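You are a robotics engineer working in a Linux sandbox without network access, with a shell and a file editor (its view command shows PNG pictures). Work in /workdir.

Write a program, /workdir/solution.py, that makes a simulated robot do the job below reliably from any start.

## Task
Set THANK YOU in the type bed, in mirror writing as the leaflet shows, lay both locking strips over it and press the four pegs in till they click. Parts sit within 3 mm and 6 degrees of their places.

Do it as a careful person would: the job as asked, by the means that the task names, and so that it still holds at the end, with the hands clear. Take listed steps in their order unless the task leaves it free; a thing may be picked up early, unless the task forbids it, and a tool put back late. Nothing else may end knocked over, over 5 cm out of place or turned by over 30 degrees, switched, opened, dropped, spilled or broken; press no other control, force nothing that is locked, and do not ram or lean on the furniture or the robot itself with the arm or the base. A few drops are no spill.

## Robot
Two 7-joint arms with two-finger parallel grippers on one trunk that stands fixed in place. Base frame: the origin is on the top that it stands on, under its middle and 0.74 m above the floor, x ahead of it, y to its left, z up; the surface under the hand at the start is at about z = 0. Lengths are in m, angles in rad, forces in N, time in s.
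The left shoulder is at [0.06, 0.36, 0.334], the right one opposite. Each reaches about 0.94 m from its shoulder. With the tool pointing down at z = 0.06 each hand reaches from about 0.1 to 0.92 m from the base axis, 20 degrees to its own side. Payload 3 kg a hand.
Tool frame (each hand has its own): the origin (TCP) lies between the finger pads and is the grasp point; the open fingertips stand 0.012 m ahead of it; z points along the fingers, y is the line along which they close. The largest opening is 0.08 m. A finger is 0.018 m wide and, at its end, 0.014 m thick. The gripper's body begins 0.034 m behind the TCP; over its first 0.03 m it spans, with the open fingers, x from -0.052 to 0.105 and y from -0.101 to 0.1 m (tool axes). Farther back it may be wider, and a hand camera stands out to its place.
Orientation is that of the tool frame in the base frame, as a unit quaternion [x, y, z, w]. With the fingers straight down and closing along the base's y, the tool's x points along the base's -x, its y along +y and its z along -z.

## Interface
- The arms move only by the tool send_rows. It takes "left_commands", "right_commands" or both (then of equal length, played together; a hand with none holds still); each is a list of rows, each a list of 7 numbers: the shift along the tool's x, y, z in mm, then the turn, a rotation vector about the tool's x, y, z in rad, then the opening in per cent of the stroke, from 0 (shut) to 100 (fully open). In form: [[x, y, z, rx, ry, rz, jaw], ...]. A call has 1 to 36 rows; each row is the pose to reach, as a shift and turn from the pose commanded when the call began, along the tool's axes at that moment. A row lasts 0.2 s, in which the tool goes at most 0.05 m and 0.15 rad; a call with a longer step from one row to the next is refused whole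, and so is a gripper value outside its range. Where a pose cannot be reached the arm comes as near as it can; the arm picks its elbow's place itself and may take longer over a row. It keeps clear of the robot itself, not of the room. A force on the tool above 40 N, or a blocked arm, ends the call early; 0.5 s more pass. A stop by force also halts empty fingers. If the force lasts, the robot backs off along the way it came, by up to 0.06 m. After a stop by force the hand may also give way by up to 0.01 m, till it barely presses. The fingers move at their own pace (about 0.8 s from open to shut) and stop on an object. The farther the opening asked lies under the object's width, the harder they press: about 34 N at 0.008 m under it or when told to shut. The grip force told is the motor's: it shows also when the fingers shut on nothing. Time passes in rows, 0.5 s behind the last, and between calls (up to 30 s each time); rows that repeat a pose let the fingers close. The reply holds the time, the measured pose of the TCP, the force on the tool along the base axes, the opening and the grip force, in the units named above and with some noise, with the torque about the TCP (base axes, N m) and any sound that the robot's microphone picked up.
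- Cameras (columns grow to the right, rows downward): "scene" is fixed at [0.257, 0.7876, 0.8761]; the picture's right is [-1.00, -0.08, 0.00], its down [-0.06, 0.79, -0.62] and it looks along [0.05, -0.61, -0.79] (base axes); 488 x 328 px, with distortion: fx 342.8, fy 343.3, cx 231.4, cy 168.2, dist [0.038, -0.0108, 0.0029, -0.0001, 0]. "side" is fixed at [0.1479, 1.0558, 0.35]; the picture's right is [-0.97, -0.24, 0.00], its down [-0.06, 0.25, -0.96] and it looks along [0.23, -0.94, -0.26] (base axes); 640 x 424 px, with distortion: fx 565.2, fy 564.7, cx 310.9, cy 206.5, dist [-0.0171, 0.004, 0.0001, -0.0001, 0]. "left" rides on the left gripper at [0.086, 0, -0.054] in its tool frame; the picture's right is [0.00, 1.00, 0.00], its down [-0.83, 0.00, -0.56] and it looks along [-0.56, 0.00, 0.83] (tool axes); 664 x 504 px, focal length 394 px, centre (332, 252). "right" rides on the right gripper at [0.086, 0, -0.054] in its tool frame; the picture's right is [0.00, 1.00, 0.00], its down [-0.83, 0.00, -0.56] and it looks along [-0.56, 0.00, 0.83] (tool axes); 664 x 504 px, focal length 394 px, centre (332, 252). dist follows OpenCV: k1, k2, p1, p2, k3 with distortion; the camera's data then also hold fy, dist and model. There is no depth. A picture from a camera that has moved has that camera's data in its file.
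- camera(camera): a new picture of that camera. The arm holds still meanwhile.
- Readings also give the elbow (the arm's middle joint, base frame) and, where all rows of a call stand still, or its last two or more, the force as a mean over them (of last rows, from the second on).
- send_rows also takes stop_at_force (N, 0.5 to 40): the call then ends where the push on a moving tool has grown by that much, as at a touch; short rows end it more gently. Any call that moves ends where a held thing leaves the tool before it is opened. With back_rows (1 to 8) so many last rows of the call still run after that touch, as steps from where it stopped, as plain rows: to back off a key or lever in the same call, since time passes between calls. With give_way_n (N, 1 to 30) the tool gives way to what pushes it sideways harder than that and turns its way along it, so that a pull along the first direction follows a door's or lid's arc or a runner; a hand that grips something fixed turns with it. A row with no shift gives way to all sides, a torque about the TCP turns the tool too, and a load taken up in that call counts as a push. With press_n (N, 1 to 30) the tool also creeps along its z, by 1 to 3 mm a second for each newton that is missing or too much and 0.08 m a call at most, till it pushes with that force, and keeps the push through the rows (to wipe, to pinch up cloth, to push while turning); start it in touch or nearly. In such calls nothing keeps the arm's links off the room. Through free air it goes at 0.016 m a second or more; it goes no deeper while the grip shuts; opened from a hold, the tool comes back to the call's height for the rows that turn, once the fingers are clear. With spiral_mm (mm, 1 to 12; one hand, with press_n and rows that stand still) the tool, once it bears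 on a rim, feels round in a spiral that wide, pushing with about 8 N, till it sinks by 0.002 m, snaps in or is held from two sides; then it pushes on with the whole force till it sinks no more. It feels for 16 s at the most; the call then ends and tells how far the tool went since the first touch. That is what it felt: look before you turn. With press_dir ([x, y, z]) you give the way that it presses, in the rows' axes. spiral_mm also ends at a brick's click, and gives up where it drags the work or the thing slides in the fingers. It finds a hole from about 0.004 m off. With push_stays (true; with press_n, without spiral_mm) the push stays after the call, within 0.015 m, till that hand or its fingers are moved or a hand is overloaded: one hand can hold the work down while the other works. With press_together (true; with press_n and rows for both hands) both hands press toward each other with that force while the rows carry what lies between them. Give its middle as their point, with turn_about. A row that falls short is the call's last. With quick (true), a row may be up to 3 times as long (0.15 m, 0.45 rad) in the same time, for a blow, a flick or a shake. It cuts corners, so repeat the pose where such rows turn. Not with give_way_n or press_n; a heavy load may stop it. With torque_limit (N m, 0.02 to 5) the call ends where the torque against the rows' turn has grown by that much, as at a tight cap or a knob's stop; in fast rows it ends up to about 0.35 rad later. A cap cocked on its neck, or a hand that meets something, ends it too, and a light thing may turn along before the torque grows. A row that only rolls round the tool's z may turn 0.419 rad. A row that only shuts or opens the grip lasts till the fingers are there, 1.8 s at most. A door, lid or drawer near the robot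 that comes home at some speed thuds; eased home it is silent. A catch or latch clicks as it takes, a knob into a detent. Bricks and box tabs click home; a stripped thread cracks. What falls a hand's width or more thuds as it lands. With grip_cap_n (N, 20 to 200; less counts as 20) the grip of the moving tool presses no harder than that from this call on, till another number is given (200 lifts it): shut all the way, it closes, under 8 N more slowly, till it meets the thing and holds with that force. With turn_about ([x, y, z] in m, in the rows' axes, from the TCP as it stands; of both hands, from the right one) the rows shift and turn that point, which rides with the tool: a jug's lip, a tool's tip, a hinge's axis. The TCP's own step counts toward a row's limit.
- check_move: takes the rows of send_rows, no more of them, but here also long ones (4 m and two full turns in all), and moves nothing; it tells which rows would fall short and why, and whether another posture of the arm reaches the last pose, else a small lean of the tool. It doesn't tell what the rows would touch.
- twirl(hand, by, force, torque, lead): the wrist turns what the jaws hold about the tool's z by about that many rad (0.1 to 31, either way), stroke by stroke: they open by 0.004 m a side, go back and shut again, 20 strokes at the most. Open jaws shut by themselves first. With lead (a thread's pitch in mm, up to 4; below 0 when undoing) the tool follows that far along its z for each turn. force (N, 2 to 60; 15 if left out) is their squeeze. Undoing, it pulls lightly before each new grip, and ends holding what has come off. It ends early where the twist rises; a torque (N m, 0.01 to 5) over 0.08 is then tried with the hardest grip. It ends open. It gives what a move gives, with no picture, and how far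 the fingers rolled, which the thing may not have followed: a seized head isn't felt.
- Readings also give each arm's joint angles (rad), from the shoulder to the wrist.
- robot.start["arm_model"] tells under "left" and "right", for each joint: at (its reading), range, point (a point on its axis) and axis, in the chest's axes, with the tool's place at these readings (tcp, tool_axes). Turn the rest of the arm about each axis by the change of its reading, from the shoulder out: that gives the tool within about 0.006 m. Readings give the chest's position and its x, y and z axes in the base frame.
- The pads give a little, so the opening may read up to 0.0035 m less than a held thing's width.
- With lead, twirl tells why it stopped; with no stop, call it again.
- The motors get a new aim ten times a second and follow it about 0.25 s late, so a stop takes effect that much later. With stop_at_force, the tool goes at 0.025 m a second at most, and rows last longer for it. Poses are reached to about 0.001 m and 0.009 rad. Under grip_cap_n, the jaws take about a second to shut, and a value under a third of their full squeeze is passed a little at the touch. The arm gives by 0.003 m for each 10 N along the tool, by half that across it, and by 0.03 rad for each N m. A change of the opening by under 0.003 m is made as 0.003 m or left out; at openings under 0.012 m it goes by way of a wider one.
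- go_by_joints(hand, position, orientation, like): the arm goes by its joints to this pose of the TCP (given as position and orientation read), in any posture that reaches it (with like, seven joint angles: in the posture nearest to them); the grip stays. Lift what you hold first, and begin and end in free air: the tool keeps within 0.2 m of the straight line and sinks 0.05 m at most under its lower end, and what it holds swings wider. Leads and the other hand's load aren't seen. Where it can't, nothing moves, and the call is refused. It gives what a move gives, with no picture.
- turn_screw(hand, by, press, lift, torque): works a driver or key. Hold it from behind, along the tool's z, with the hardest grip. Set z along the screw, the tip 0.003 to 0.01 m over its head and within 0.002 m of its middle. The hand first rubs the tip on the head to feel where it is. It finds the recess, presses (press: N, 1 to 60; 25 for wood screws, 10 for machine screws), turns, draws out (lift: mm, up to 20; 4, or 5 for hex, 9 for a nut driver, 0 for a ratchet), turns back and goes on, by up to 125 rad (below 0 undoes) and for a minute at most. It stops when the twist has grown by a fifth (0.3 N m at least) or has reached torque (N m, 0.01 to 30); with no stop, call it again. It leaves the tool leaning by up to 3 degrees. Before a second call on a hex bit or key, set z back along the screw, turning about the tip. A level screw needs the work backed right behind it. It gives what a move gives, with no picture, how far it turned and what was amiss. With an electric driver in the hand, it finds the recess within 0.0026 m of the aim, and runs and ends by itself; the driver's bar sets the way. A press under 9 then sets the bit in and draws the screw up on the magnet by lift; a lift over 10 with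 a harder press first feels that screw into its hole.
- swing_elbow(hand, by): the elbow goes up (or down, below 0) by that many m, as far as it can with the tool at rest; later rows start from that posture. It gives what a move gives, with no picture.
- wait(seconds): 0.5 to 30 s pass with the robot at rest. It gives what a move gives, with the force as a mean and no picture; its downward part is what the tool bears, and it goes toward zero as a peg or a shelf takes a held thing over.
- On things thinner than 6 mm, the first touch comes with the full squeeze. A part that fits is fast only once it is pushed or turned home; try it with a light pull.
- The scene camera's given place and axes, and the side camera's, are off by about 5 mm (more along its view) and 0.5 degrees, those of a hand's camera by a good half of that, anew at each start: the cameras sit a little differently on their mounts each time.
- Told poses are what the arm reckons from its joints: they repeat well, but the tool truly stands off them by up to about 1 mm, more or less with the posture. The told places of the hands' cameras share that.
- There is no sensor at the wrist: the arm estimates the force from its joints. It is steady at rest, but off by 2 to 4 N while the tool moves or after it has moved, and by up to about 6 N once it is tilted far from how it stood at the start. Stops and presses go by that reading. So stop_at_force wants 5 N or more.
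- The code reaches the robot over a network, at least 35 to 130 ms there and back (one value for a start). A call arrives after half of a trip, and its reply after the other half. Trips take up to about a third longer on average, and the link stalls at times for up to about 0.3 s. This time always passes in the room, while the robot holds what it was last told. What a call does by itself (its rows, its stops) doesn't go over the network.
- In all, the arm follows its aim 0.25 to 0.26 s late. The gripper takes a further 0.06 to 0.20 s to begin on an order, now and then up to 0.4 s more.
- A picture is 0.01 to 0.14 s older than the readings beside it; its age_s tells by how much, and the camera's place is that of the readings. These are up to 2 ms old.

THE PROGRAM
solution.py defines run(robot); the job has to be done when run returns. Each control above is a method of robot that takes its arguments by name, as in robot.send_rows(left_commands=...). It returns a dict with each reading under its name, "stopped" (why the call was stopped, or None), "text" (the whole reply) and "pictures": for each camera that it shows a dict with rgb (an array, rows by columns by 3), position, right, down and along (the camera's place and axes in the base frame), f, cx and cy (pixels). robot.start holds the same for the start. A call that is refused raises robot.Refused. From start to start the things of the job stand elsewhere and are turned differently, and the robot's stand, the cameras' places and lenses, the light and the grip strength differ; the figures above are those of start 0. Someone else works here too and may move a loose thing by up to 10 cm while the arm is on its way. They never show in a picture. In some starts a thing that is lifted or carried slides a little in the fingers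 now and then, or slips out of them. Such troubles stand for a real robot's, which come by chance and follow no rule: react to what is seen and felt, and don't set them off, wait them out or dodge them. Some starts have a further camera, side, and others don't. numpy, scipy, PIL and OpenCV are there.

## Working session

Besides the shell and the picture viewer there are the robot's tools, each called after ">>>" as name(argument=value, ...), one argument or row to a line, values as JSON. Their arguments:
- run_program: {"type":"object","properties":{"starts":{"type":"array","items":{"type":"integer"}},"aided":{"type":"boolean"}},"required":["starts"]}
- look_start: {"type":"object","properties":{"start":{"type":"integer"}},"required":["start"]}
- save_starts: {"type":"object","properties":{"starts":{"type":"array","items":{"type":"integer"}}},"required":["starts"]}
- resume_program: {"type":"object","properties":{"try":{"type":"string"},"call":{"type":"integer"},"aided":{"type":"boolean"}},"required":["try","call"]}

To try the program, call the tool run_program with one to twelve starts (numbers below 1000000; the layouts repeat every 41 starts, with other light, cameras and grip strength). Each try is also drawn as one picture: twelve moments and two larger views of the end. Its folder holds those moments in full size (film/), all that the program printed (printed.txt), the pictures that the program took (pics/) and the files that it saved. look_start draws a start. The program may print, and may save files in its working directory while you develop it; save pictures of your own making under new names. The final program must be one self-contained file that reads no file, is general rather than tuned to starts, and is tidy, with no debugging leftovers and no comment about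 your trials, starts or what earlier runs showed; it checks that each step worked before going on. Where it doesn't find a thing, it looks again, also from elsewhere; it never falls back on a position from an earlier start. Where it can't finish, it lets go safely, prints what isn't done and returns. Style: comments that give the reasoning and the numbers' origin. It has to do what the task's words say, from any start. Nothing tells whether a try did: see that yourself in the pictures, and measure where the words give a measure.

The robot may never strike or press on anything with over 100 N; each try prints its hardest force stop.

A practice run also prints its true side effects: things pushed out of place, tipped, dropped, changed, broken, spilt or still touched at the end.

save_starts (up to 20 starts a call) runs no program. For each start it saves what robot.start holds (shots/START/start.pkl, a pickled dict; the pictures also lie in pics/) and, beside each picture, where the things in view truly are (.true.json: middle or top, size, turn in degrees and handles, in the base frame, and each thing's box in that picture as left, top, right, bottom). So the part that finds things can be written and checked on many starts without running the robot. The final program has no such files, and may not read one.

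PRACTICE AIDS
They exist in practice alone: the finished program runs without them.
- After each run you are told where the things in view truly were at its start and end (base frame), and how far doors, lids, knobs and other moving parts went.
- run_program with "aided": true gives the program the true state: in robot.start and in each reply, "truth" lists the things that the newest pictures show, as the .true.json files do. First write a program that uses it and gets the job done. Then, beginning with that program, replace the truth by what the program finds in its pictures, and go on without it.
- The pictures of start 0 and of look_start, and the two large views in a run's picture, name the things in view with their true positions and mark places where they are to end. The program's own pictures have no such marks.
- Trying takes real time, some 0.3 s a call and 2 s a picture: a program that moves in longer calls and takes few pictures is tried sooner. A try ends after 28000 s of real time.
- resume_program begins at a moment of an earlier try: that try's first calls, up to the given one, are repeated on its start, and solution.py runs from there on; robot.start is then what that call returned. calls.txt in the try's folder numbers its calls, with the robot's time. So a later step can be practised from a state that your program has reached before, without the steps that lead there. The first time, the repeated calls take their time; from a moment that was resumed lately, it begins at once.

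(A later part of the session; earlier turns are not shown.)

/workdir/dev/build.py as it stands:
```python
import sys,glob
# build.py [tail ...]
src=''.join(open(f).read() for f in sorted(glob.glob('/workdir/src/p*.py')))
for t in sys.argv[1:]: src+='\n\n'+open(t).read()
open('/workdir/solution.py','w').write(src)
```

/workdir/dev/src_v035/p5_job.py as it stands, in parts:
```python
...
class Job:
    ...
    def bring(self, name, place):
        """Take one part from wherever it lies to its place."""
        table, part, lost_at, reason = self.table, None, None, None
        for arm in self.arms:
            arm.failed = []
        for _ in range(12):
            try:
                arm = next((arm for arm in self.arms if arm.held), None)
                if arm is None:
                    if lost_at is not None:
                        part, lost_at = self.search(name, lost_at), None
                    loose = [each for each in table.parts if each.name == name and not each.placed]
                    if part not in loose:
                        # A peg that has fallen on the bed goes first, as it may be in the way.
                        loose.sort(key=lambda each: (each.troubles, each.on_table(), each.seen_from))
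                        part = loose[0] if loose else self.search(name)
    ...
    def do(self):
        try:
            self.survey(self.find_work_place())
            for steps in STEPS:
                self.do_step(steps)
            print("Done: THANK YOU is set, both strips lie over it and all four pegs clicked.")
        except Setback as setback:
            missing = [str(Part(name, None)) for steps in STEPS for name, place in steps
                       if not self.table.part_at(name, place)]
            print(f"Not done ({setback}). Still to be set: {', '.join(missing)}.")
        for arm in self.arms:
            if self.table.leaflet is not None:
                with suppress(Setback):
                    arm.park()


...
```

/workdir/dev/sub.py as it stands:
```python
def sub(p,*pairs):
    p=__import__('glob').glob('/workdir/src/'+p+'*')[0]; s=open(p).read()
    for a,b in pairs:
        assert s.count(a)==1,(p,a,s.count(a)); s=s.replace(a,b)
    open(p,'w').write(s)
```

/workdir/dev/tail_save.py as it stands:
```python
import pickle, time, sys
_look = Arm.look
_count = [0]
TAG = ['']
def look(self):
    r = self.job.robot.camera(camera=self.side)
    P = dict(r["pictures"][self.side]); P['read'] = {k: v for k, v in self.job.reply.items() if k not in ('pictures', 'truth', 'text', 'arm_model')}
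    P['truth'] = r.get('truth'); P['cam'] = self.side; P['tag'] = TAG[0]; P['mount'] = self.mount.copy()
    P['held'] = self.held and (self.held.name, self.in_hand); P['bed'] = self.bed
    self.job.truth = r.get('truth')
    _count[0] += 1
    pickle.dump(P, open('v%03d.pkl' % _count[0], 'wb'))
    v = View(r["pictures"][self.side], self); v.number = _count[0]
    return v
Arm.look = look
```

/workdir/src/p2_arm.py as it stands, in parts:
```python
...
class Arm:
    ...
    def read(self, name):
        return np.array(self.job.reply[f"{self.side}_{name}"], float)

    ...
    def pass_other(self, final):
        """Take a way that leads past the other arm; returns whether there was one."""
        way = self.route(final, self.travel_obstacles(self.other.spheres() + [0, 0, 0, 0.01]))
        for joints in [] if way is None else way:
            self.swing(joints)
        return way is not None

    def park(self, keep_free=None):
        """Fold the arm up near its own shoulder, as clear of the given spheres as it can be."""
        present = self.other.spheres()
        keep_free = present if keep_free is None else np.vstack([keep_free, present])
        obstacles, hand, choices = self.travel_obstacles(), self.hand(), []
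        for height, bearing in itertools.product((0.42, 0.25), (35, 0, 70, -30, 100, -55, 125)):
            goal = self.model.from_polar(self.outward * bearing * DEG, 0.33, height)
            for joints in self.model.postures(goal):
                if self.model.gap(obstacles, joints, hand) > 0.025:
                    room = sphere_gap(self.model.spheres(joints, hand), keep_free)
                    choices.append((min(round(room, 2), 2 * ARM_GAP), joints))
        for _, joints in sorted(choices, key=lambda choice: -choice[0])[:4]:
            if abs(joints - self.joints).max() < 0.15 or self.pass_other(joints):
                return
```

View /workdir/runs/036_start79/film.png

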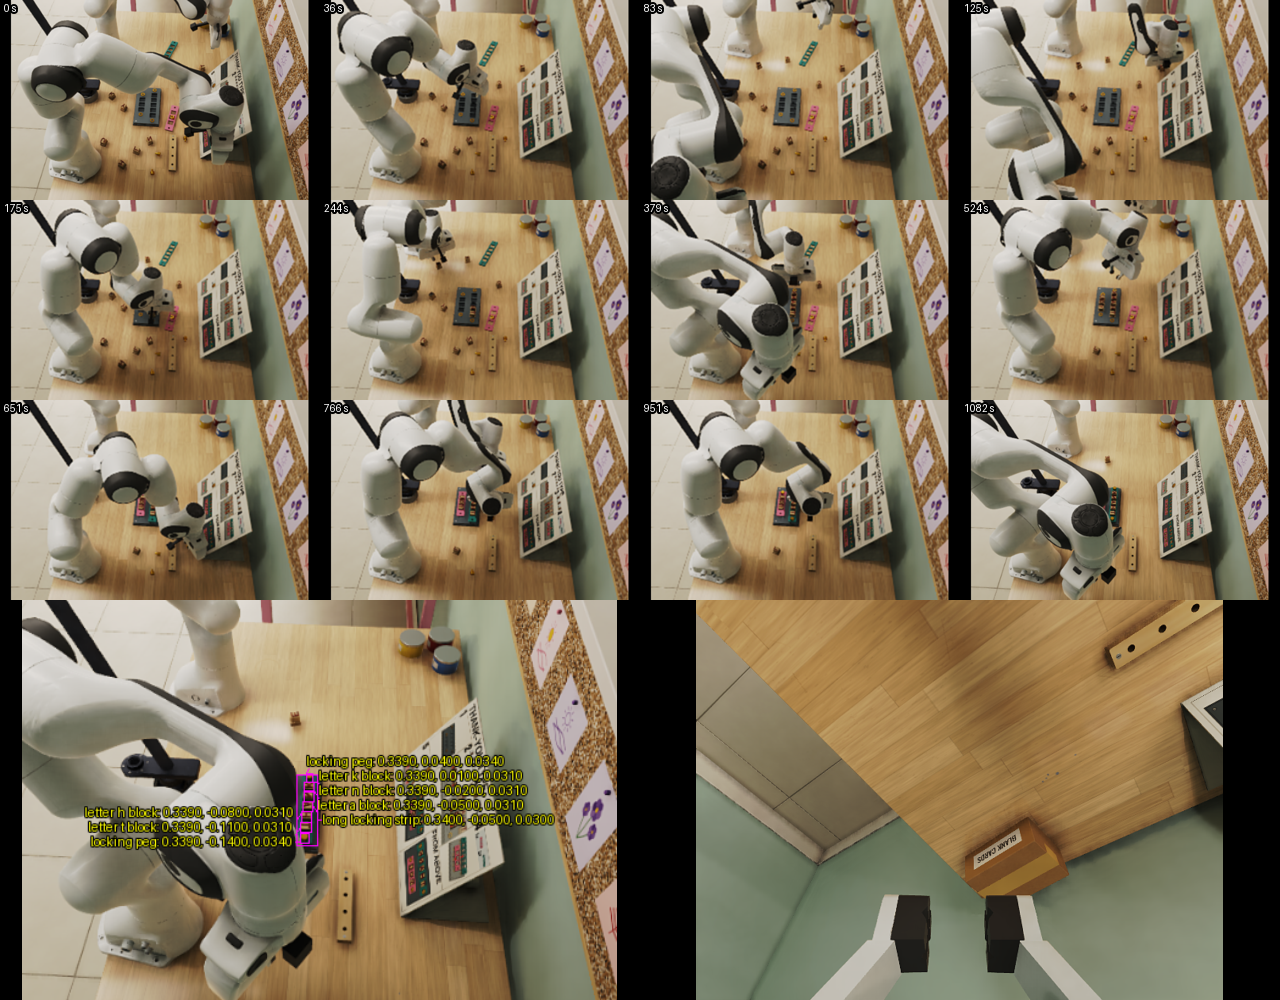

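```bash
cd /workdir && for s in 44 60 70; do echo == $s; grep -n -i -B2 -A3 "refus" runs/036_start$s/log.txt | cut -c1-330 | head -50; done
```

```text
== 44
8-#21 survey  (view1, view2, view3, view4, view5)
9-  #23 park right array
10:  #28 REFUSED go_by_joints it found no way there; nothing moved
11-  #33 park left array
12-  #41 park right array
13-  #49 park left array
--
29-      -> <[150.9 150.9   0. ] [180.   0.   0.]> 0.1s
30-    #86 park left array
31:      #87 REFUSED go_by_joints it found no way there; nothing moved
32:      #91 REFUSED go_by_joints it found no way there; nothing moved
33-      #92 check left 20 row 20: the arm would meet the other arm; short by 0.007 m and 0.017 rad; anothe
34:      !! Setback the left hand did not get there: the robot refused
35:    !! Setback the left hand did not get there: the robot refused
36-  #92 put_down  right <[60. 29. 12.] [-0.  0.  0.]>
37-    #92 resting  right
38-      -> <[150.9 150.9   0. ] [-90.   0.   0.]> 0.1s
--
104-  #180 set_part  left <[30. 29. 12.] [-0.  0.  0.]>
105-    #180 park right array
106:      #181 REFUSED go_by_joints it found no way there; nothing moved
107:      #185 REFUSED go_by_joints it found no way there; nothing moved
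108-      #186 check right 20 row 11: the arm would meet the other arm; short by 0.005 m and 0.017 rad; anothe
109:      !! Setback the right hand did not get there: the robot refused
110:    !! Setback the right hand did not get there: the robot refused
111-  #186 put_down  left <[30. 29. 12.] [-0.  0.  0.]>
112-    #186 resting  left
113-      -> <[ 300.7 -149.2    0. ] [-90.   0.   0.]> 0.8s
== 60
47-      -> <[  71.1 -155.1    0. ] [44.6  0.   0. ]> 0.1s
48-    #92 park right array
49:    #93 REFUSED go_by_joints it found no way there; nothing moved
50:    #99 REFUSED go_by_joints it found no way there; nothing moved
51-       best best Fit(<[  73.1 -156.3   52. ] [44.4 -0.7 -0. ]> 0.95 97)
52-       in hand view25 ok off grasp [ 1.8 -0.5  0.8  0.   0.6 -0.2]
53-    #106 t169.6 send_rows left {'stop_at_force': 8} [  68.3 -153.2   37.5] F [-0.4  0.6  1.1] w19.2  
--
57-      -> (left, Grasp(top w24 <[ 0.  0. 30.] [ 180.    0. -180.]>)) 0.0s
58-    #109 park right array
59:    #112 REFUSED go_by_joints it found no way there; nothing moved
60-    #118 measure  view26 H<[  71.1 -155.1    0. ] [44.6  0.   0. ]>
61-    #121 t192.7 send_rows left {'stop_at_force': 10} [  70.4 -153.4   30. ] F [-0.5  1.5  0.2] w35.2  
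62-    #122 grip left H<[  70.7 -153.6    0. ] [44.1  0.   0. ]> Grasp(top w24 <[ 0.  0. 30.] [ 180.    0. -180.]>) <[ 0.1  0.3 30.2] [-180.     0.1  179.9]>
== 70
71-  #126 set_part  right <[ 0. 29. 12.] [-0.  0.  0.]>
72-    #126 park left array
73:      #127 REFUSED go_by_joints it found no way there; nothing moved
74-      !! Setback the left hand did not get there: it fell short
75-    !! Setback the left hand did not get there: it fell short
76-  #130 put_down  right <[ 0. 29. 12.] [-0.  0.  0.]>
--
157-      -> (left, Grasp(top w24 <[ 0.  0. 30.] [ -0.   0. 180.]>)) 0.0s
158-    #220 park right array
159:    #226 REFUSED go_by_joints it found no way there; nothing moved
160-    #232 check left 2 row 2: the arm would meet the robot's body; short by 0.053 m and 0.0 rad; no cle
161-    #232 picking 
162-      -> (left, Grasp(top w24 <[ 0.  0. 30.] [ 180.    0. -180.]>)) 0.0s
```

```bash
cd /workdir && sed -n 14,66p runs/036_start44/log.txt | cut -c1-220; echo; grep -n -A14 "missed a peg" runs/036_start60/log.txt | head -5; grep -n -B22 "missed a peg" runs/036_start60/log.txt | cut -c1-220 | head -40
```

```text
  #63 park right array
  #68 park left array
  fit (view1, view2, view3, view4, view5) grey moved [3.2 6.1 0. ] [ 0.   0.  -0.1] 0.37 799
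#72 bring  T <[60. 29. 12.] [-0.  0.  0.]>
  #72 pick  T<[132.3 199.1   0. ] [35.5  0.   0. ]> <[60. 29. 12.] [-0.  0.  0.]>
    #72 picking 
      -> (right, Grasp(top w20 <[ 0.  0. 30.] [ 90.   0. 180.]>)) 0.0s
    #72 park left array
    #78 measure  view22 T<[132.3 199.1   0. ] [35.5  0.   0. ]>
    #81 t149.2 send_rows right {'stop_at_force': 10} [132.3 198.3  31. ] F [1.1 2.1 0.8] w30.6  
    #84 grip right T<[131.8 198.5   0. ] [35.9  0.   0. ]> Grasp(top w20 <[ 0.  0. 30.] [ 90.   0. 180.]>) <[ 0.2 -0.4 30.1] [ 89.8   0.6 179.9]>
      -> True 
    -> right 
  #86 put_down  right <[60. 29. 12.] [-0.  0.  0.]>
    #86 resting  right
      -> <[150.9 150.9   0. ] [180.   0.   0.]> 0.1s
    #86 park left array
      #87 REFUSED go_by_joints it found no way there; nothing moved
      #91 REFUSED go_by_joints it found no way there; nothing moved
      #92 check left 20 row 20: the arm would meet the other arm; short by 0.007 m and 0.017 rad; anothe
      !! Setback the left hand did not get there: the robot refused
    !! Setback the left hand did not get there: the robot refused
  #92 put_down  right <[60. 29. 12.] [-0.  0.  0.]>
    #92 resting  right
      -> <[150.9 150.9   0. ] [-90.   0.   0.]> 0.1s
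    #92 park left array
       best best Fit(<[150.1 151.8  50.6] [-89.7   0.1  -0.4]> 1.00 65)
       in hand view23 ok off grasp [0.6 0.9 2.  0.3 0.8 0.1]
    #98 t174.0 send_rows right {'stop_at_force': 8} [151.  150.1  37.9] F [-0.6  1.4  1.8] w19.2  
    #99 t175.7 send_rows right {'stop_at_force': 6} [151.8 148.9  32.1] F [0.2 3.  1.7] w19.2  the force on the tool changed by as much as was asked; the c
  #101 pick  T<[150.9 150.9   0. ] [-90.   0.   0.]> <[60. 29. 12.] [-0.  0.  0.]>
    #101 picking 
      -> (right, Grasp(top w24 <[ 0.  0. 30.] [ 180.    0. -180.]>)) 0.0s
    #106 measure  view24 T<[150.9 150.9   0. ] [-90.   0.   0.]>
      fit (view24) red moved [0. 0. 0.] [0. 0. 0.] 0.00 69
      !! Lost block T is no longer where it was
    !! Lost block T is no longer where it was
  #106 search  T [0.2 0.2 0. ]
    #106 park right array
    #112 examine  T view25 [257.3 204.9]
      #112 park left array
      -> <[ 93.5 141.1   0. ] [-86.6   0.    0. ]> 
    -> T<[ 93.5 141.1   0. ] [-86.6   0.    0. ]> 
  #119 pick  T<[ 93.5 141.1   0. ] [-86.6   0.    0. ]> <[60. 29. 12.] [-0.  0.  0.]>
    #119 picking 
      -> (right, Grasp(top w20 <[ 0.   1.  31.6] [-90.   0. 168.]>)) 0.1s
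    #124 measure  view28 T<[ 93.5 141.1   0. ] [-86.6   0.    0. ]>
    #127 t221.8 send_rows right {'stop_at_force': 10} [ 94.7 140.2  32.4] F [0.7 0.3 0.7] w31.2  
    #130 grip right T<[ 93.1 140.6   0. ] [-86.8   0.    0. ]> Grasp(top w20 <[ 0.   1.  31.6] [-90.   0. 168.]>) <[ 6.  -0.6 31. ] [ -89.8  -12.1 -180. ]>
      -> True 
    -> right 
  #132 put_down  right <[60. 29. 12.] [-0.  0.  0.]>
    #132 resting  right

415:    !! Setback the right hand missed a peg
416-  #505 pick  peg<[334.1  62.8   9. ] [-90.6   0.   90. ]> <[90. 29. 34.] [-0.  0.  0.]>
417-    #505 picking 
418-      -> (left, Grasp(skew w20 <[-5. -0.  6.] [ -0.  -15.6  90. ]>)) 0.2s
419-    #505 park right array
393-    -> True 
394-#478 bring  peg <[90. 29. 34.] [-0.  0.  0.]>
395-  #478 pick  peg<[332.6  61.3   9. ] [-89.3   0.   90. ]> <[90. 29. 34.] [-0.  0.  0.]>
396-    #478 picking 
397-      -> (right, Grasp(upper w18 <[-6.6  0.  11.5] [ 180.    0. -102.]>)) 0.1s
398-    #478 park left array
399-    #483 measure  view79 peg<[332.6  61.3   9. ] [-89.3   0.   90. ]>
400-    #483 park right array
401-    #488 measure  view80 peg<[333.7  60.3   8.2] [-87.4   0.   65. ]>
402-      fit (view80) brass moved [-0.3  2.   0. ] [-1.9  0.   0.9] 0.46 57
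403-      !! Lost a peg is no longer where it was
404-    !! Lost a peg is no longer where it was
405-  #488 search  peg [0.3 0.1 0. ]
406-    #490 examine  peg view81 [301.1 230.7]
407-      -> <[333.3  61.3   9. ] [-88.9   0.   90. ]> 
408-    -> peg<[333.3  61.3   9. ] [-88.9   0.   90. ]> 
409-  #494 pick  peg<[333.3  61.3   9. ] [-88.9   0.   90. ]> <[90. 29. 34.] [-0.  0.  0.]>
410-    #494 picking 
411-      -> (right, Grasp(upper w18 <[-7.7  0.  12.6] [ 180.    0. -115.]>)) 0.1s
412-    #494 park left array
413-    #501 measure  view84 peg<[333.3  61.3   9. ] [-88.9   0.   90. ]>
414-    #504 t691.0 send_rows right {'stop_at_force': 10} [333.7  49.2  20.5] F [0.7 0.5 1.6] w28.8  the force on the tool changed by as much as was asked; the c
415:    !! Setback the right hand missed a peg
```

```bash
cd /workdir && python - <<'E'
exec(open('dev/sub.py').read())
sub('p2',('''            if abs(joints - self.joints).max() < 0.15 or self.pass_other(joints):
                return''','''            with suppress(Setback):   # the robot may find one way too close to the other arm
                if abs(joints - self.joints).max() < 0.15 or self.pass_other(joints):
                    return'''))
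sub('p5',('''        for arm in self.arms:
            if self.table.leaflet is not None:
                with suppress(Setback):
                    arm.park()
''','''        if self.table.leaflet is not None:
            for arm in self.arms:
                arm.park()
'''))
E
python dev/build.py dev/tail_save.py dev/tail_log.py
```

```text
(no output)
```

>>> run_program(
  starts=[43,45,46,47,48,49,50,51,52,53,54,55],
)

```text
start 43: the program ran to its end; ended at 998 s after 670 calls; force stops 0; side effects: none; picture: runs/037_start43/film.png
truly, at the start (base frame, m): letter t block middle [0.204, 0.252, 0.019], turned -28.0 degrees; letter h block middle [0.339, -0.348, 0.019], turned -124.0 degrees; letter a block middle [0.107, 0.225, 0.019], turned 150.0 degrees; letter n block middle [0.309, -0.278, 0.019], turned 52.0 degrees; letter k block middle [0.45, 0.091, 0.019], turned 113.0 degrees; long locking strip middle [0.465, 0.398, 0.004], turned 85.0 degrees; letter y block middle [0.155, -0.025, 0.019], turned 86.0 degrees; letter o block middle [0.362, 0.343, 0.019], turned 126.0 degrees; letter u block middle [0.191, -0.125, 0.019], turned 52.0 degrees; short locking strip middle [0.402, -0.023, 0.004], turned -12.0 degrees; locking peg middle [0.284, 0.216, 0.009], turned -49.0 degrees; locking peg middle [0.155, 0.125, 0.009], turned 142.0 degrees; locking peg middle [0.363, 0.242, 0.009], turned 167.0 degrees; locking peg middle [0.462, -0.09, 0.009], turned -15.0 degrees; leaflet middle [0.604, 0.041, 0.133], turned -94.0 degrees; printing ink tin middle [0.67, 0.62, 0.025], turned -86.0 degrees
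truly, at the end (base frame, m): letter t block middle [0.289, -0.01, 0.031], turned -90.0 degrees; letter h block middle [0.289, 0.02, 0.031], turned -90.0 degrees; letter a block middle [0.289, 0.05, 0.031], turned -90.0 degrees; letter n block middle [0.289, 0.08, 0.031], turned 90.0 degrees; letter k block middle [0.289, 0.11, 0.031], turned -90.0 degrees; long locking strip middle [0.289, 0.05, 0.03], turned -90.0 degrees; letter y block middle [0.231, 0.02, 0.031], turned -90.0 degrees; letter o block middle [0.231, 0.05, 0.031], turned 90.0 degrees; letter u block middle [0.231, 0.08, 0.031], turned -90.0 degrees; short locking strip middle [0.231, 0.05, 0.03], turned 90.0 degrees; locking peg middle [0.289, 0.14, 0.034], turned -93.0 degrees; locking peg middle [0.231, 0.11, 0.034], turned 105.0 degrees; locking peg middle [0.289, -0.04, 0.034], turned 88.0 degrees; locking peg middle [0.231, -0.01, 0.034], turned 106.0 degrees
Done: THANK YOU is set, both strips lie over it and all four pegs clicked.

start 45: the program ran to its end; ended at 923 s after 645 calls; force stops 0; side effects: none; picture: runs/037_start45/film.png
truly, at the start (base frame, m): letter t block middle [0.433, 0.222, 0.019], turned 9.0 degrees; letter h block middle [0.243, 0.058, 0.019], turned 165.0 degrees; letter a block middle [0.424, 0.295, 0.019], turned -76.0 degrees; letter n block middle [0.418, 0.13, 0.019], turned -130.0 degrees; letter k block middle [0.2, 0.304, 0.019], turned -101.0 degrees; long locking strip middle [0.247, 0.615, 0.004], turned -164.0 degrees; letter y block middle [0.458, -0.176, 0.019], turned 78.0 degrees; letter o block middle [0.197, 0.234, 0.019], turned -128.0 degrees; letter u block middle [0.126, -0.12, 0.019], turned 55.0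 degrees; short locking strip middle [0.516, 0.156, 0.004], turned -93.0 degrees; locking peg middle [0.33, 0.015, 0.009], turned 87.0 degrees; locking peg middle [0.375, -0.048, 0.009], turned -79.0 degrees; locking peg middle [0.345, -0.209, 0.009], turned -104.0 degrees; locking peg middle [0.417, 0.079, 0.009], turned 49.0 degrees; leaflet middle [0.664, 0.2, 0.133], turned -90.0 degrees; letter l block middle [0.28, -0.045, 0.019], turned -110.0 degrees
truly, at the end (base frame, m): letter t block middle [0.339, 0.14, 0.031], turned -90.0 degrees; letter h block middle [0.339, 0.17, 0.031], turned 90.0 degrees; letter a block middle [0.339, 0.2, 0.031], turned -90.0 degrees; letter n block middle [0.339, 0.23, 0.031], turned -90.0 degrees; letter k block middle [0.339, 0.26, 0.031], turned -90.0 degrees; long locking strip middle [0.339, 0.2, 0.03], turned 90.0 degrees; letter y block middle [0.281, 0.17, 0.031], turned -90.0 degrees; letter o block middle [0.281, 0.2, 0.031], turned 90.0 degrees; letter u block middle [0.281, 0.23, 0.031], turned -90.0 degrees; short locking strip middle [0.281, 0.2, 0.03], turned -90.0 degrees; locking peg middle [0.339, 0.11, 0.034], turned 102.0 degrees; locking peg middle [0.281, 0.26, 0.034], turned 104.0 degrees; locking peg middle [0.281, 0.14, 0.034], turned -75.0 degrees; locking peg middle [0.339, 0.29, 0.034], turned 105.0 degrees; letter e block middle [0.285, 0.51, 0.019], turned -75.0 degrees
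Done: THANK YOU is set, both strips lie over it and all four pegs clicked.

start 46: the program ran to its end; ended at 1040 s after 704 calls; force stops 0; side effects: none; picture: runs/037_start46/film.png
truly, at the start (base frame, m): letter t block middle [0.453, 0.28, 0.019], turned 166.0 degrees; letter h block middle [0.431, 0.209, 0.019], turned -22.0 degrees; letter a block middle [0.286, 0.355, 0.019], turned 115.0 degrees; letter n block middle [0.343, -0.25, 0.019], turned 143.0 degrees; letter k block middle [0.349, 0.338, 0.019], turned 87.0 degrees; long locking strip middle [0.473, 0.486, 0.004], turned 175.0 degrees; letter y block middle [0.5, -0.051, 0.019], turned -111.0 degrees; letter o block middle [0.532, 0.162, 0.019], turned 82.0 degrees; letter u block middle [0.125, 0.032, 0.019], turned -47.0 degrees; short locking strip middle [0.431, 0.067, 0.004], turned 118.0 degrees; locking peg middle [0.524, -0.187, 0.009], turned -74.0 degrees; locking peg middle [0.517, 0.052, 0.009], turned 136.0 degrees; locking peg middle [0.523, -0.099, 0.009], turned 82.0 degrees; locking peg middle [0.375, -0.085, 0.009], turned -15.0 degrees; leaflet middle [0.664, 0.089, 0.133], turned -90.0 degrees; letter l block middle [0.28, -0.145, 0.019], turned -110.0 degrees
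truly, at the end (base frame, m): letter t block middle [0.339, 0.04, 0.031], turned -90.0 degrees; letter h block middle [0.339, 0.07, 0.031], turned -90.0 degrees; letter a block middle [0.339, 0.1, 0.031], turned -90.0 degrees; letter n block middle [0.339, 0.13, 0.031], turned 90.0 degrees; letter k block middle [0.339, 0.16, 0.031], turned -90.0 degrees; long locking strip middle [0.339, 0.099, 0.03], turned 90.0 degrees; letter y block middle [0.281, 0.07, 0.031], turned -90.0 degrees; letter o block middle [0.281, 0.1, 0.031], turned -90.0 degrees; letter u block middle [0.281, 0.13, 0.031], turned -90.0 degrees; short locking strip middle [0.281, 0.1, 0.03], turned 90.0 degrees; locking peg middle [0.281, 0.04, 0.034], turned -91.0 degrees; locking peg middle [0.339, 0.19, 0.034], turned 77.0 degrees; locking peg middle [0.281, 0.16, 0.034], turned 45.0 degrees; locking peg middle [0.339, 0.01, 0.034], turned -90.0 degrees; letter e block middle [0.285, 0.41, 0.019], turned -75.0 degrees
Done: THANK YOU is set, both strips lie over it and all four pegs clicked.

start 47: the program ran to its end; ended at 849 s after 624 calls; force stops 0; side effects: none; picture: runs/037_start47/film.png
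truly, at the start (base frame, m): letter t block middle [0.34, 0.136, 0.019], turned 65.0 degrees; letter h block middle [0.379, -0.316, 0.019], turned 167.0 degrees; letter a block middle [0.338, 0.241, 0.019], turned 54.0 degrees; letter n block middle [0.495, -0.195, 0.019], turned 62.0 degrees; letter k block middle [0.401, 0.115, 0.019], turned 155.0 degrees; long locking strip middle [0.493, 0.15, 0.004], turned -93.0 degrees; letter y block middle [0.249, -0.221, 0.019], turned -171.0 degrees; letter o block middle [0.192, -0.043, 0.019], turned 18.0 degrees; letter u block middle [0.525, -0.294, 0.019], turned -76.0 degrees; short locking strip middle [0.485, -0.064, 0.004], turned 55.0 degrees; locking peg middle [0.31, 0.075, 0.009], turned -53.0 degrees; locking peg middle [0.361, -0.203, 0.009], turned 120.0 degrees; locking peg middle [0.578, -0.314, 0.009], turned -108.0 degrees; locking peg middle [0.442, -0.176, 0.009], turned -3.0 degrees; leaflet middle [0.66, -0.03, 0.133], turned -91.0 degrees; letter l block middle [0.28, -0.295, 0.019], turned -110.0 degrees
truly, at the end (base frame, m): letter t block middle [0.339, -0.11, 0.031], turned -90.0 degrees; letter h block middle [0.339, -0.08, 0.031], turned -90.0 degrees; letter a block middle [0.339, -0.05, 0.031], turned -90.0 degrees; letter n block middle [0.339, -0.02, 0.031], turned 90.0 degrees; letter k block middle [0.339, 0.01, 0.031], turned -90.0 degrees; long locking strip middle [0.339, -0.05, 0.03], turned -90.0 degrees; letter y block middle [0.281, -0.08, 0.031], turned -90.0 degrees; letter o block middle [0.281, -0.05, 0.031], turned 90.0 degrees; letter u block middle [0.281, -0.02, 0.031], turned -90.0 degrees; short locking strip middle [0.281, -0.049, 0.03], turned 90.0 degrees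; locking peg middle [0.339, 0.04, 0.034], turned -105.0 degrees; locking peg middle [0.281, -0.11, 0.034], turned 90.0 degrees; locking peg middle [0.281, 0.01, 0.034], turned -89.0 degrees; locking peg middle [0.339, -0.14, 0.034], turned -86.0 degrees
Done: THANK YOU is set, both strips lie over it and all four pegs clicked.

start 48: the program ran to its end; ended at 941 s after 657 calls; force stops 0; side effects: none; picture: runs/037_start48/film.png
truly, at the start (base frame, m): letter t block middle [0.301, 0.327, 0.019], turned 171.0 degrees; letter h block middle [0.506, -0.179, 0.019], turned 157.0 degrees; letter a block middle [0.469, 0.35, 0.019], turned -98.0 degrees; letter n block middle [0.189, 0.048, 0.019], turned -14.0 degrees; letter k block middle [0.509, 0.188, 0.019], turned -174.0 degrees; long locking strip middle [0.076, 0.209, 0.004], turned 5.0 degrees; letter y block middle [0.339, -0.132, 0.019], turned -140.0 degrees; letter o block middle [0.328, 0.255, 0.019], turned 86.0 degrees; letter u block middle [0.238, -0.255, 0.019], turned 64.0 degrees; short locking strip middle [0.413, 0.153, 0.004], turned 93.0 degrees; locking peg middle [0.161, -0.007, 0.009], turned 139.0 degrees; locking peg middle [0.489, -0.07, 0.009], turned -49.0 degrees; locking peg middle [0.465, 0.063, 0.009], turned -72.0 degrees; locking peg middle [0.283, -0.206, 0.009], turned -169.0 degrees; leaflet middle [0.664, 0.1, 0.133], turned -90.0 degrees; letter e block middle [0.285, 0.41, 0.019], turned -75.0 degrees
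truly, at the end (base frame, m): letter t block middle [0.339, 0.04, 0.031], turned -90.0 degrees; letter h block middle [0.339, 0.07, 0.031], turned -90.0 degrees; letter a block middle [0.339, 0.1, 0.031], turned -90.0 degrees; letter n block middle [0.339, 0.13, 0.031], turned 90.0 degrees; letter k block middle [0.339, 0.16, 0.031], turned -90.0 degrees; long locking strip middle [0.339, 0.099, 0.03], turned 90.0 degrees; letter y block middle [0.281, 0.07, 0.031], turned -90.0 degrees; letter o block middle [0.281, 0.1, 0.031], turned 90.0 degrees; letter u block middle [0.281, 0.13, 0.031], turned -90.0 degrees; short locking strip middle [0.281, 0.1, 0.03], turned 90.0 degrees; locking peg middle [0.339, 0.01, 0.034], turned 89.0 degrees; locking peg middle [0.281, 0.04, 0.034], turned -102.0 degrees; locking peg middle [0.281, 0.16, 0.034], turned 104.0 degrees; locking peg middle [0.339, 0.19, 0.034], turned 91.0 degrees; letter e block middle [0.285, 0.41, 0.019], turned -75.0 degrees
Done: THANK YOU is set, both strips lie over it and all four pegs clicked.

start 49: the program ran to its end; ended at 733 s after 530 calls; force stops 0; side effects: none; picture: runs/037_start49/film.png
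truly, at the start (base frame, m): letter t block middle [0.442, 0.285, 0.019], turned 53.0 degrees; letter h block middle [0.258, -0.13, 0.019], turned 96.0 degrees; letter a block middle [0.228, 0.208, 0.019], turned 20.0 degrees; letter n block middle [0.366, -0.207, 0.019], turned -121.0 degrees; letter k block middle [0.199, 0.061, 0.019], turned 174.0 degrees; long locking strip middle [0.508, 0.333, 0.004], turned -89.0 degrees; letter y block middle [0.529, -0.263, 0.019], turned 154.0 degrees; letter o block middle [0.486, 0.159, 0.019], turned -140.0 degrees; letter u block middle [0.205, -0.159, 0.019], turned 137.0 degrees; short locking strip middle [0.476, -0.017, 0.004], turned -129.0 degrees; locking peg middle [0.44, 0.095, 0.009], turned -179.0 degrees; locking peg middle [0.405, -0.365, 0.009], turned -63.0 degrees; locking peg middle [0.137, 0.026, 0.009], turned 73.0 degrees; locking peg middle [0.177, -0.106, 0.009], turned 39.0 degrees; leaflet middle [0.659, 0.037, 0.133], turned -92.0 degrees; letter l block middle [0.28, -0.195, 0.019], turned -110.0 degrees
truly, at the end (base frame, m): letter t block middle [0.339, -0.01, 0.031], turned -90.0 degrees; letter h block middle [0.339, 0.02, 0.031], turned 90.0 degrees; letter a block middle [0.339, 0.05, 0.031], turned -90.0 degrees; letter n block middle [0.339, 0.08, 0.031], turned -90.0 degrees; letter k block middle [0.339, 0.11, 0.031], turned -90.0 degrees; long locking strip middle [0.339, 0.05, 0.03], turned -90.0 degrees; letter y block middle [0.281, 0.02, 0.031], turned -90.0 degrees; letter o block middle [0.281, 0.05, 0.031], turned 90.0 degrees; letter u block middle [0.281, 0.08, 0.031], turned -90.0 degrees; short locking strip middle [0.281, 0.05, 0.03], turned -90.0 degrees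; locking peg middle [0.281, 0.11, 0.034], turned 86.0 degrees; locking peg middle [0.281, -0.01, 0.034], turned -100.0 degrees; locking peg middle [0.339, 0.14, 0.034], turned 105.0 degrees; locking peg middle [0.339, -0.04, 0.034], turned 104.0 degrees; letter e block middle [0.285, 0.36, 0.019], turned -75.0 degrees
Done: THANK YOU is set, both strips lie over it and all four pegs clicked.

start 50: the program ran to its end; ended at 889 s after 611 calls; force stops 4, the hardest at 55 N; side effects: none; picture: runs/037_start50/film.png
truly, at the start (base frame, m): letter t block middle [0.539, 0.28, 0.019], turned 14.0 degrees; letter h block middle [0.208, -0.033, 0.019], turned 21.0 degrees; letter a block middle [0.194, 0.137, 0.019], turned 87.0 degrees; letter n block middle [0.124, -0.055, 0.019], turned -50.0 degrees; letter k block middle [0.534, -0.007, 0.019], turned -161.0 degrees; long locking strip middle [0.379, 0.292, 0.004], turned -66.0 degrees; letter y block middle [0.498, -0.22, 0.019], turned 89.0 degrees; letter o block middle [0.54, 0.103, 0.019], turned -170.0 degrees; letter u block middle [0.271, -0.176, 0.019], turned 72.0 degrees; short locking strip middle [0.433, -0.09, 0.004], turned -123.0 degrees; locking peg middle [0.184, -0.081, 0.009], turned -100.0 degrees; locking peg middle [0.206, -0.124, 0.009], turned 110.0 degrees; locking peg middle [0.438, -0.335, 0.009], turned 146.0 degrees; locking peg middle [0.315, -0.318, 0.009], turned 43.0 degrees; leaflet middle [0.666, -0.001, 0.133], turned -90.0 degrees; letter l block middle [0.28, -0.245, 0.019], turned -110.0 degrees
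truly, at the end (base frame, m): letter t block middle [0.339, -0.06, 0.031], turned -90.0 degrees; letter h block middle [0.339, -0.03, 0.031], turned 90.0 degrees; letter a block middle [0.339, 0.0, 0.031], turned -90.0 degrees; letter n block middle [0.339, 0.03, 0.031], turned -90.0 degrees; letter k block middle [0.339, 0.06, 0.031], turned -90.0 degrees; long locking strip middle [0.339, 0.0, 0.03], turned -90.0 degrees; letter y block middle [0.281, -0.03, 0.031], turned -90.0 degrees; letter o block middle [0.281, 0.0, 0.031], turned 90.0 degrees; letter u block middle [0.281, 0.03, 0.031], turned -90.0 degrees; short locking strip middle [0.281, 0.0, 0.03], turned -90.0 degrees; locking peg middle [0.339, 0.09, 0.034], turned -106.0 degrees; locking peg middle [0.339, -0.09, 0.034], turned 90.0 degrees; locking peg middle [0.281, 0.06, 0.034], turned -105.0 degrees; locking peg middle [0.281, -0.06, 0.034], turned 80.0 degrees
Done: THANK YOU is set, both strips lie over it and all four pegs clicked.

start 51: the program ran to its end; ended at 1002 s after 678 calls; force stops 0; side effects: none; picture: runs/037_start51/film.png
truly, at the start (base frame, m): letter t block middle [0.147, 0.163, 0.019], turned 133.0 degrees; letter h block middle [0.164, 0.028, 0.019], turned -15.0 degrees; letter a block middle [0.405, 0.236, 0.019], turned -23.0 degrees; letter n block middle [0.14, -0.169, 0.019], turned -79.0 degrees; letter k block middle [0.328, 0.319, 0.019], turned 179.0 degrees; long locking strip middle [0.301, 0.519, 0.004], turned -5.0 degrees; letter y block middle [0.302, -0.029, 0.019], turned 105.0 degrees; letter o block middle [0.156, 0.083, 0.019], turned 160.0 degrees; letter u block middle [0.428, 0.028, 0.019], turned 71.0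 degrees; short locking strip middle [0.419, 0.17, 0.004], turned -2.0 degrees; locking peg middle [0.358, -0.204, 0.009], turned 25.0 degrees; locking peg middle [0.337, -0.086, 0.009], turned -166.0 degrees; locking peg middle [0.447, 0.079, 0.009], turned 20.0 degrees; locking peg middle [0.089, 0.013, 0.009], turned 43.0 degrees; leaflet middle [0.614, 0.15, 0.133], turned -90.0 degrees; letter e block middle [0.235, 0.46, 0.019], turned -75.0 degrees
truly, at the end (base frame, m): letter t block middle [0.289, 0.09, 0.031], turned -90.0 degrees; letter h block middle [0.289, 0.12, 0.031], turned -90.0 degrees; letter a block middle [0.289, 0.15, 0.031], turned -90.0 degrees; letter n block middle [0.289, 0.18, 0.031], turned -90.0 degrees; letter k block middle [0.289, 0.21, 0.031], turned -90.0 degrees; long locking strip middle [0.289, 0.15, 0.03], turned -90.0 degrees; letter y block middle [0.231, 0.12, 0.031], turned -90.0 degrees; letter o block middle [0.231, 0.15, 0.031], turned 90.0 degrees; letter u block middle [0.231, 0.18, 0.031], turned -90.0 degrees; short locking strip middle [0.231, 0.15, 0.03], turned 90.0 degrees; locking peg middle [0.231, 0.09, 0.034], turned -90.0 degrees; locking peg middle [0.231, 0.21, 0.034], turned 90.0 degrees; locking peg middle [0.289, 0.06, 0.034], turned 134.0 degrees; locking peg middle [0.289, 0.24, 0.034], turned 76.0 degrees; letter e block middle [0.235, 0.46, 0.019], turned -75.0 degrees
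Done: THANK YOU is set, both strips lie over it and all four pegs clicked.

start 52: the program ran to its end; ended at 946 s after 653 calls; force stops 0; side effects: none; picture: runs/037_start52/film.png
truly, at the start (base frame, m): letter t block middle [0.194, 0.265, 0.019], turned 94.0 degrees; letter h block middle [0.489, -0.291, 0.019], turned -161.0 degrees; letter a block middle [0.297, 0.286, 0.019], turned 165.0 degrees; letter n block middle [0.31, -0.093, 0.019], turned 24.0 degrees; letter k block middle [0.423, 0.225, 0.019], turned -28.0 degrees; long locking strip middle [0.369, 0.396, 0.004], turned -86.0 degrees; letter y block middle [0.572, -0.258, 0.019], turned 154.0 degrees; letter o block middle [0.215, -0.023, 0.019], turned 135.0 degrees; letter u block middle [0.357, -0.261, 0.019], turned -20.0 degrees; short locking strip middle [0.486, 0.156, 0.004], turned 90.0 degrees; locking peg middle [0.419, 0.175, 0.009], turned -168.0 degrees; locking peg middle [0.515, -0.12, 0.009], turned 113.0 degrees; locking peg middle [0.258, -0.347, 0.009], turned -48.0 degrees; locking peg middle [0.148, -0.161, 0.009], turned -174.0 degrees; leaflet middle [0.665, 0.095, 0.133], turned -91.0 degrees; carton of blank cards middle [0.69, -0.52, 0.035], turned -83.0 degrees
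truly, at the end (base frame, m): letter t block middle [0.339, 0.04, 0.031], turned -90.0 degrees; letter h block middle [0.339, 0.07, 0.031], turned -90.0 degrees; letter a block middle [0.339, 0.1, 0.031], turned -90.0 degrees; letter n block middle [0.339, 0.13, 0.031], turned 90.0 degrees; letter k block middle [0.339, 0.16, 0.031], turned -90.0 degrees; long locking strip middle [0.339, 0.1, 0.03], turned 90.0 degrees; letter y block middle [0.281, 0.07, 0.031], turned -90.0 degrees; letter o block middle [0.281, 0.1, 0.031], turned 90.0 degrees; letter u block middle [0.281, 0.13, 0.031], turned -90.0 degrees; short locking strip middle [0.281, 0.1, 0.03], turned 90.0 degrees; locking peg middle [0.339, 0.19, 0.034], turned 95.0 degrees; locking peg middle [0.281, 0.04, 0.034], turned -77.0 degrees; locking peg middle [0.339, 0.01, 0.034], turned 101.0 degrees; locking peg middle [0.281, 0.16, 0.034], turned 102.0 degrees; letter e block middle [0.285, 0.41, 0.019], turned -75.0 degrees
Done: THANK YOU is set, both strips lie over it and all four pegs clicked.

start 53: the program ran to its end; ended at 862 s after 590 calls; force stops 0; side effects: none; picture: runs/037_start53/film.png
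truly, at the start (base frame, m): letter t block middle [0.371, 0.362, 0.019], turned -128.0 degrees; letter h block middle [0.209, -0.168, 0.019], turned -114.0 degrees; letter a block middle [0.43, 0.196, 0.019], turned -61.0 degrees; letter n block middle [0.474, 0.121, 0.019], turned 14.0 degrees; letter k block middle [0.308, 0.356, 0.019], turned 49.0 degrees; long locking strip middle [0.5, 0.315, 0.004], turned 98.0 degrees; letter y block middle [0.42, -0.014, 0.019], turned 77.0 degrees; letter o block middle [0.408, 0.139, 0.019], turned 73.0 degrees; letter u block middle [0.145, -0.03, 0.019], turned -3.0 degrees; short locking strip middle [0.146, 0.096, 0.004], turned 91.0 degrees; locking peg middle [0.302, 0.249, 0.009], turned -106.0 degrees; locking peg middle [0.564, -0.157, 0.009], turned 61.0 degrees; locking peg middle [0.335, -0.083, 0.009], turned 136.0 degrees; locking peg middle [0.365, -0.318, 0.009], turned -2.0 degrees; letter e block middle [0.285, 0.41, 0.019], turned -75.0 degrees; leaflet middle [0.654, 0.189, 0.133], turned -90.0 degrees
truly, at the end (base frame, m): letter t block middle [0.339, 0.04, 0.031], turned -90.0 degrees; letter h block middle [0.339, 0.07, 0.031], turned -90.0 degrees; letter a block middle [0.339, 0.1, 0.031], turned -90.0 degrees; letter n block middle [0.339, 0.13, 0.031], turned -90.0 degrees; letter k block middle [0.339, 0.16, 0.031], turned -90.0 degrees; long locking strip middle [0.339, 0.1, 0.03], turned -90.0 degrees; letter y block middle [0.281, 0.07, 0.031], turned -90.0 degrees; letter o block middle [0.281, 0.1, 0.031], turned 90.0 degrees; letter u block middle [0.281, 0.13, 0.031], turned -90.0 degrees; short locking strip middle [0.281, 0.1, 0.03], turned 90.0 degrees; locking peg middle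 [0.339, 0.19, 0.034], turned 114.0 degrees; locking peg middle [0.339, 0.01, 0.034], turned 88.0 degrees; locking peg middle [0.281, 0.16, 0.034], turned 106.0 degrees; locking peg middle [0.281, 0.04, 0.034], turned -87.0 degrees; letter e block middle [0.285, 0.41, 0.019], turned -75.0 degrees
Done: THANK YOU is set, both strips lie over it and all four pegs clicked.

start 54: the program ran to its end; ended at 1313 s after 876 calls; force stops 0; side effects: none; picture: runs/037_start54/film.png
truly, at the start (base frame, m): letter t block middle [0.176, 0.192, 0.019], turned 99.0 degrees; letter h block middle [0.327, -0.209, 0.019], turned 58.0 degrees; letter a block middle [0.281, 0.182, 0.019], turned 168.0 degrees; letter n block middle [0.509, -0.173, 0.019], turned -175.0 degrees; letter k block middle [0.506, 0.033, 0.019], turned -45.0 degrees; long locking strip middle [0.537, 0.267, 0.004], turned -25.0 degrees; letter y block middle [0.504, -0.088, 0.019], turned 179.0 degrees; letter o block middle [0.191, -0.002, 0.019], turned -97.0 degrees; letter u block middle [0.547, -0.347, 0.019], turned -45.0 degrees; short locking strip middle [0.418, -0.028, 0.004], turned -94.0 degrees; locking peg middle [0.392, -0.292, 0.009], turned -139.0 degrees; locking peg middle [0.131, -0.122, 0.009], turned -20.0 degrees; locking peg middle [0.31, -0.474, 0.009], turned 155.0 degrees; locking peg middle [0.413, -0.134, 0.009], turned 104.0 degrees; leaflet middle [0.657, -0.055, 0.133], turned -89.0 degrees; carton of blank cards middle [0.69, -0.67, 0.035], turned -83.0 degrees
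truly, at the end (base frame, m): letter t block middle [0.339, -0.11, 0.031], turned -90.0 degrees; letter h block middle [0.339, -0.08, 0.031], turned 90.0 degrees; letter a block middle [0.339, -0.05, 0.031], turned -90.0 degrees; letter n block middle [0.339, -0.02, 0.031], turned -90.0 degrees; letter k block middle [0.339, 0.01, 0.031], turned -90.0 degrees; long locking strip middle [0.339, -0.05, 0.03], turned -90.0 degrees; letter y block middle [0.281, -0.08, 0.031], turned -90.0 degrees; letter o block middle [0.281, -0.05, 0.031], turned -90.0 degrees; letter u block middle [0.281, -0.02, 0.031], turned -90.0 degrees; short locking strip middle [0.281, -0.05, 0.03], turned -90.0 degrees; locking peg middle [0.281, 0.01, 0.034], turned -92.0 degrees; locking peg middle [0.281, -0.11, 0.034], turned 75.0 degrees; locking peg middle [0.339, -0.14, 0.034], turned -105.0 degrees; locking peg middle [0.339, 0.04, 0.034], turned 103.0 degrees
Done: THANK YOU is set, both strips lie over it and all four pegs clicked.

start 55: the program ran to its end; ended at 1384 s after 963 calls; force stops 0; side effects: none; picture: runs/037_start55/film.png
truly, at the start (base frame, m): letter t block middle [0.208, 0.184, 0.019], turned 73.0 degrees; letter h block middle [0.355, -0.164, 0.019], turned -17.0 degrees; letter a block middle [0.345, -0.052, 0.019], turned -10.0 degrees; letter n block middle [0.504, -0.098, 0.019], turned 145.0 degrees; letter k block middle [0.091, 0.201, 0.019], turned 87.0 degrees; long locking strip middle [0.436, 0.456, 0.004], turned 61.0 degrees; letter y block middle [0.549, -0.236, 0.019], turned 130.0 degrees; letter o block middle [0.449, -0.007, 0.019], turned -8.0 degrees; letter u block middle [0.268, -0.265, 0.019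], turned 164.0 degrees; short locking strip middle [0.44, 0.236, 0.004], turned -93.0 degrees; locking peg middle [0.302, -0.07, 0.009], turned 117.0 degrees; locking peg middle [0.187, -0.207, 0.009], turned 52.0 degrees; locking peg middle [0.383, 0.143, 0.012], turned -6.0 degrees; locking peg middle [0.597, -0.155, 0.009], turned 63.0 degrees; leaflet middle [0.664, 0.1, 0.133], turned -90.0 degrees; letter l block middle [0.28, -0.145, 0.019], turned -110.0 degrees
truly, at the end (base frame, m): letter t block middle [0.339, 0.04, 0.031], turned -90.0 degrees; letter h block middle [0.339, 0.07, 0.031], turned 90.0 degrees; letter a block middle [0.339, 0.1, 0.031], turned -90.0 degrees; letter n block middle [0.339, 0.13, 0.031], turned -90.0 degrees; letter k block middle [0.339, 0.16, 0.031], turned -90.0 degrees; long locking strip middle [0.339, 0.1, 0.03], turned -90.0 degrees; letter y block middle [0.281, 0.07, 0.031], turned -90.0 degrees; letter o block middle [0.281, 0.1, 0.031], turned -90.0 degrees; letter u block middle [0.281, 0.13, 0.031], turned -90.0 degrees; short locking strip middle [0.282, 0.101, 0.03], turned -90.0 degrees; locking peg middle [0.339, 0.19, 0.034], turned 104.0 degrees; locking peg middle [0.281, 0.04, 0.034], turned 91.0 degrees; locking peg middle [0.383, 0.143, 0.012], turned -6.0 degrees; locking peg middle [0.339, 0.01, 0.034], turned -46.0 degrees; letter e block middle [0.285, 0.41, 0.019], turned -75.0 degrees
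Not done (a peg is not in its place: a peg is no longer where it was). Still to be set: a peg.
```

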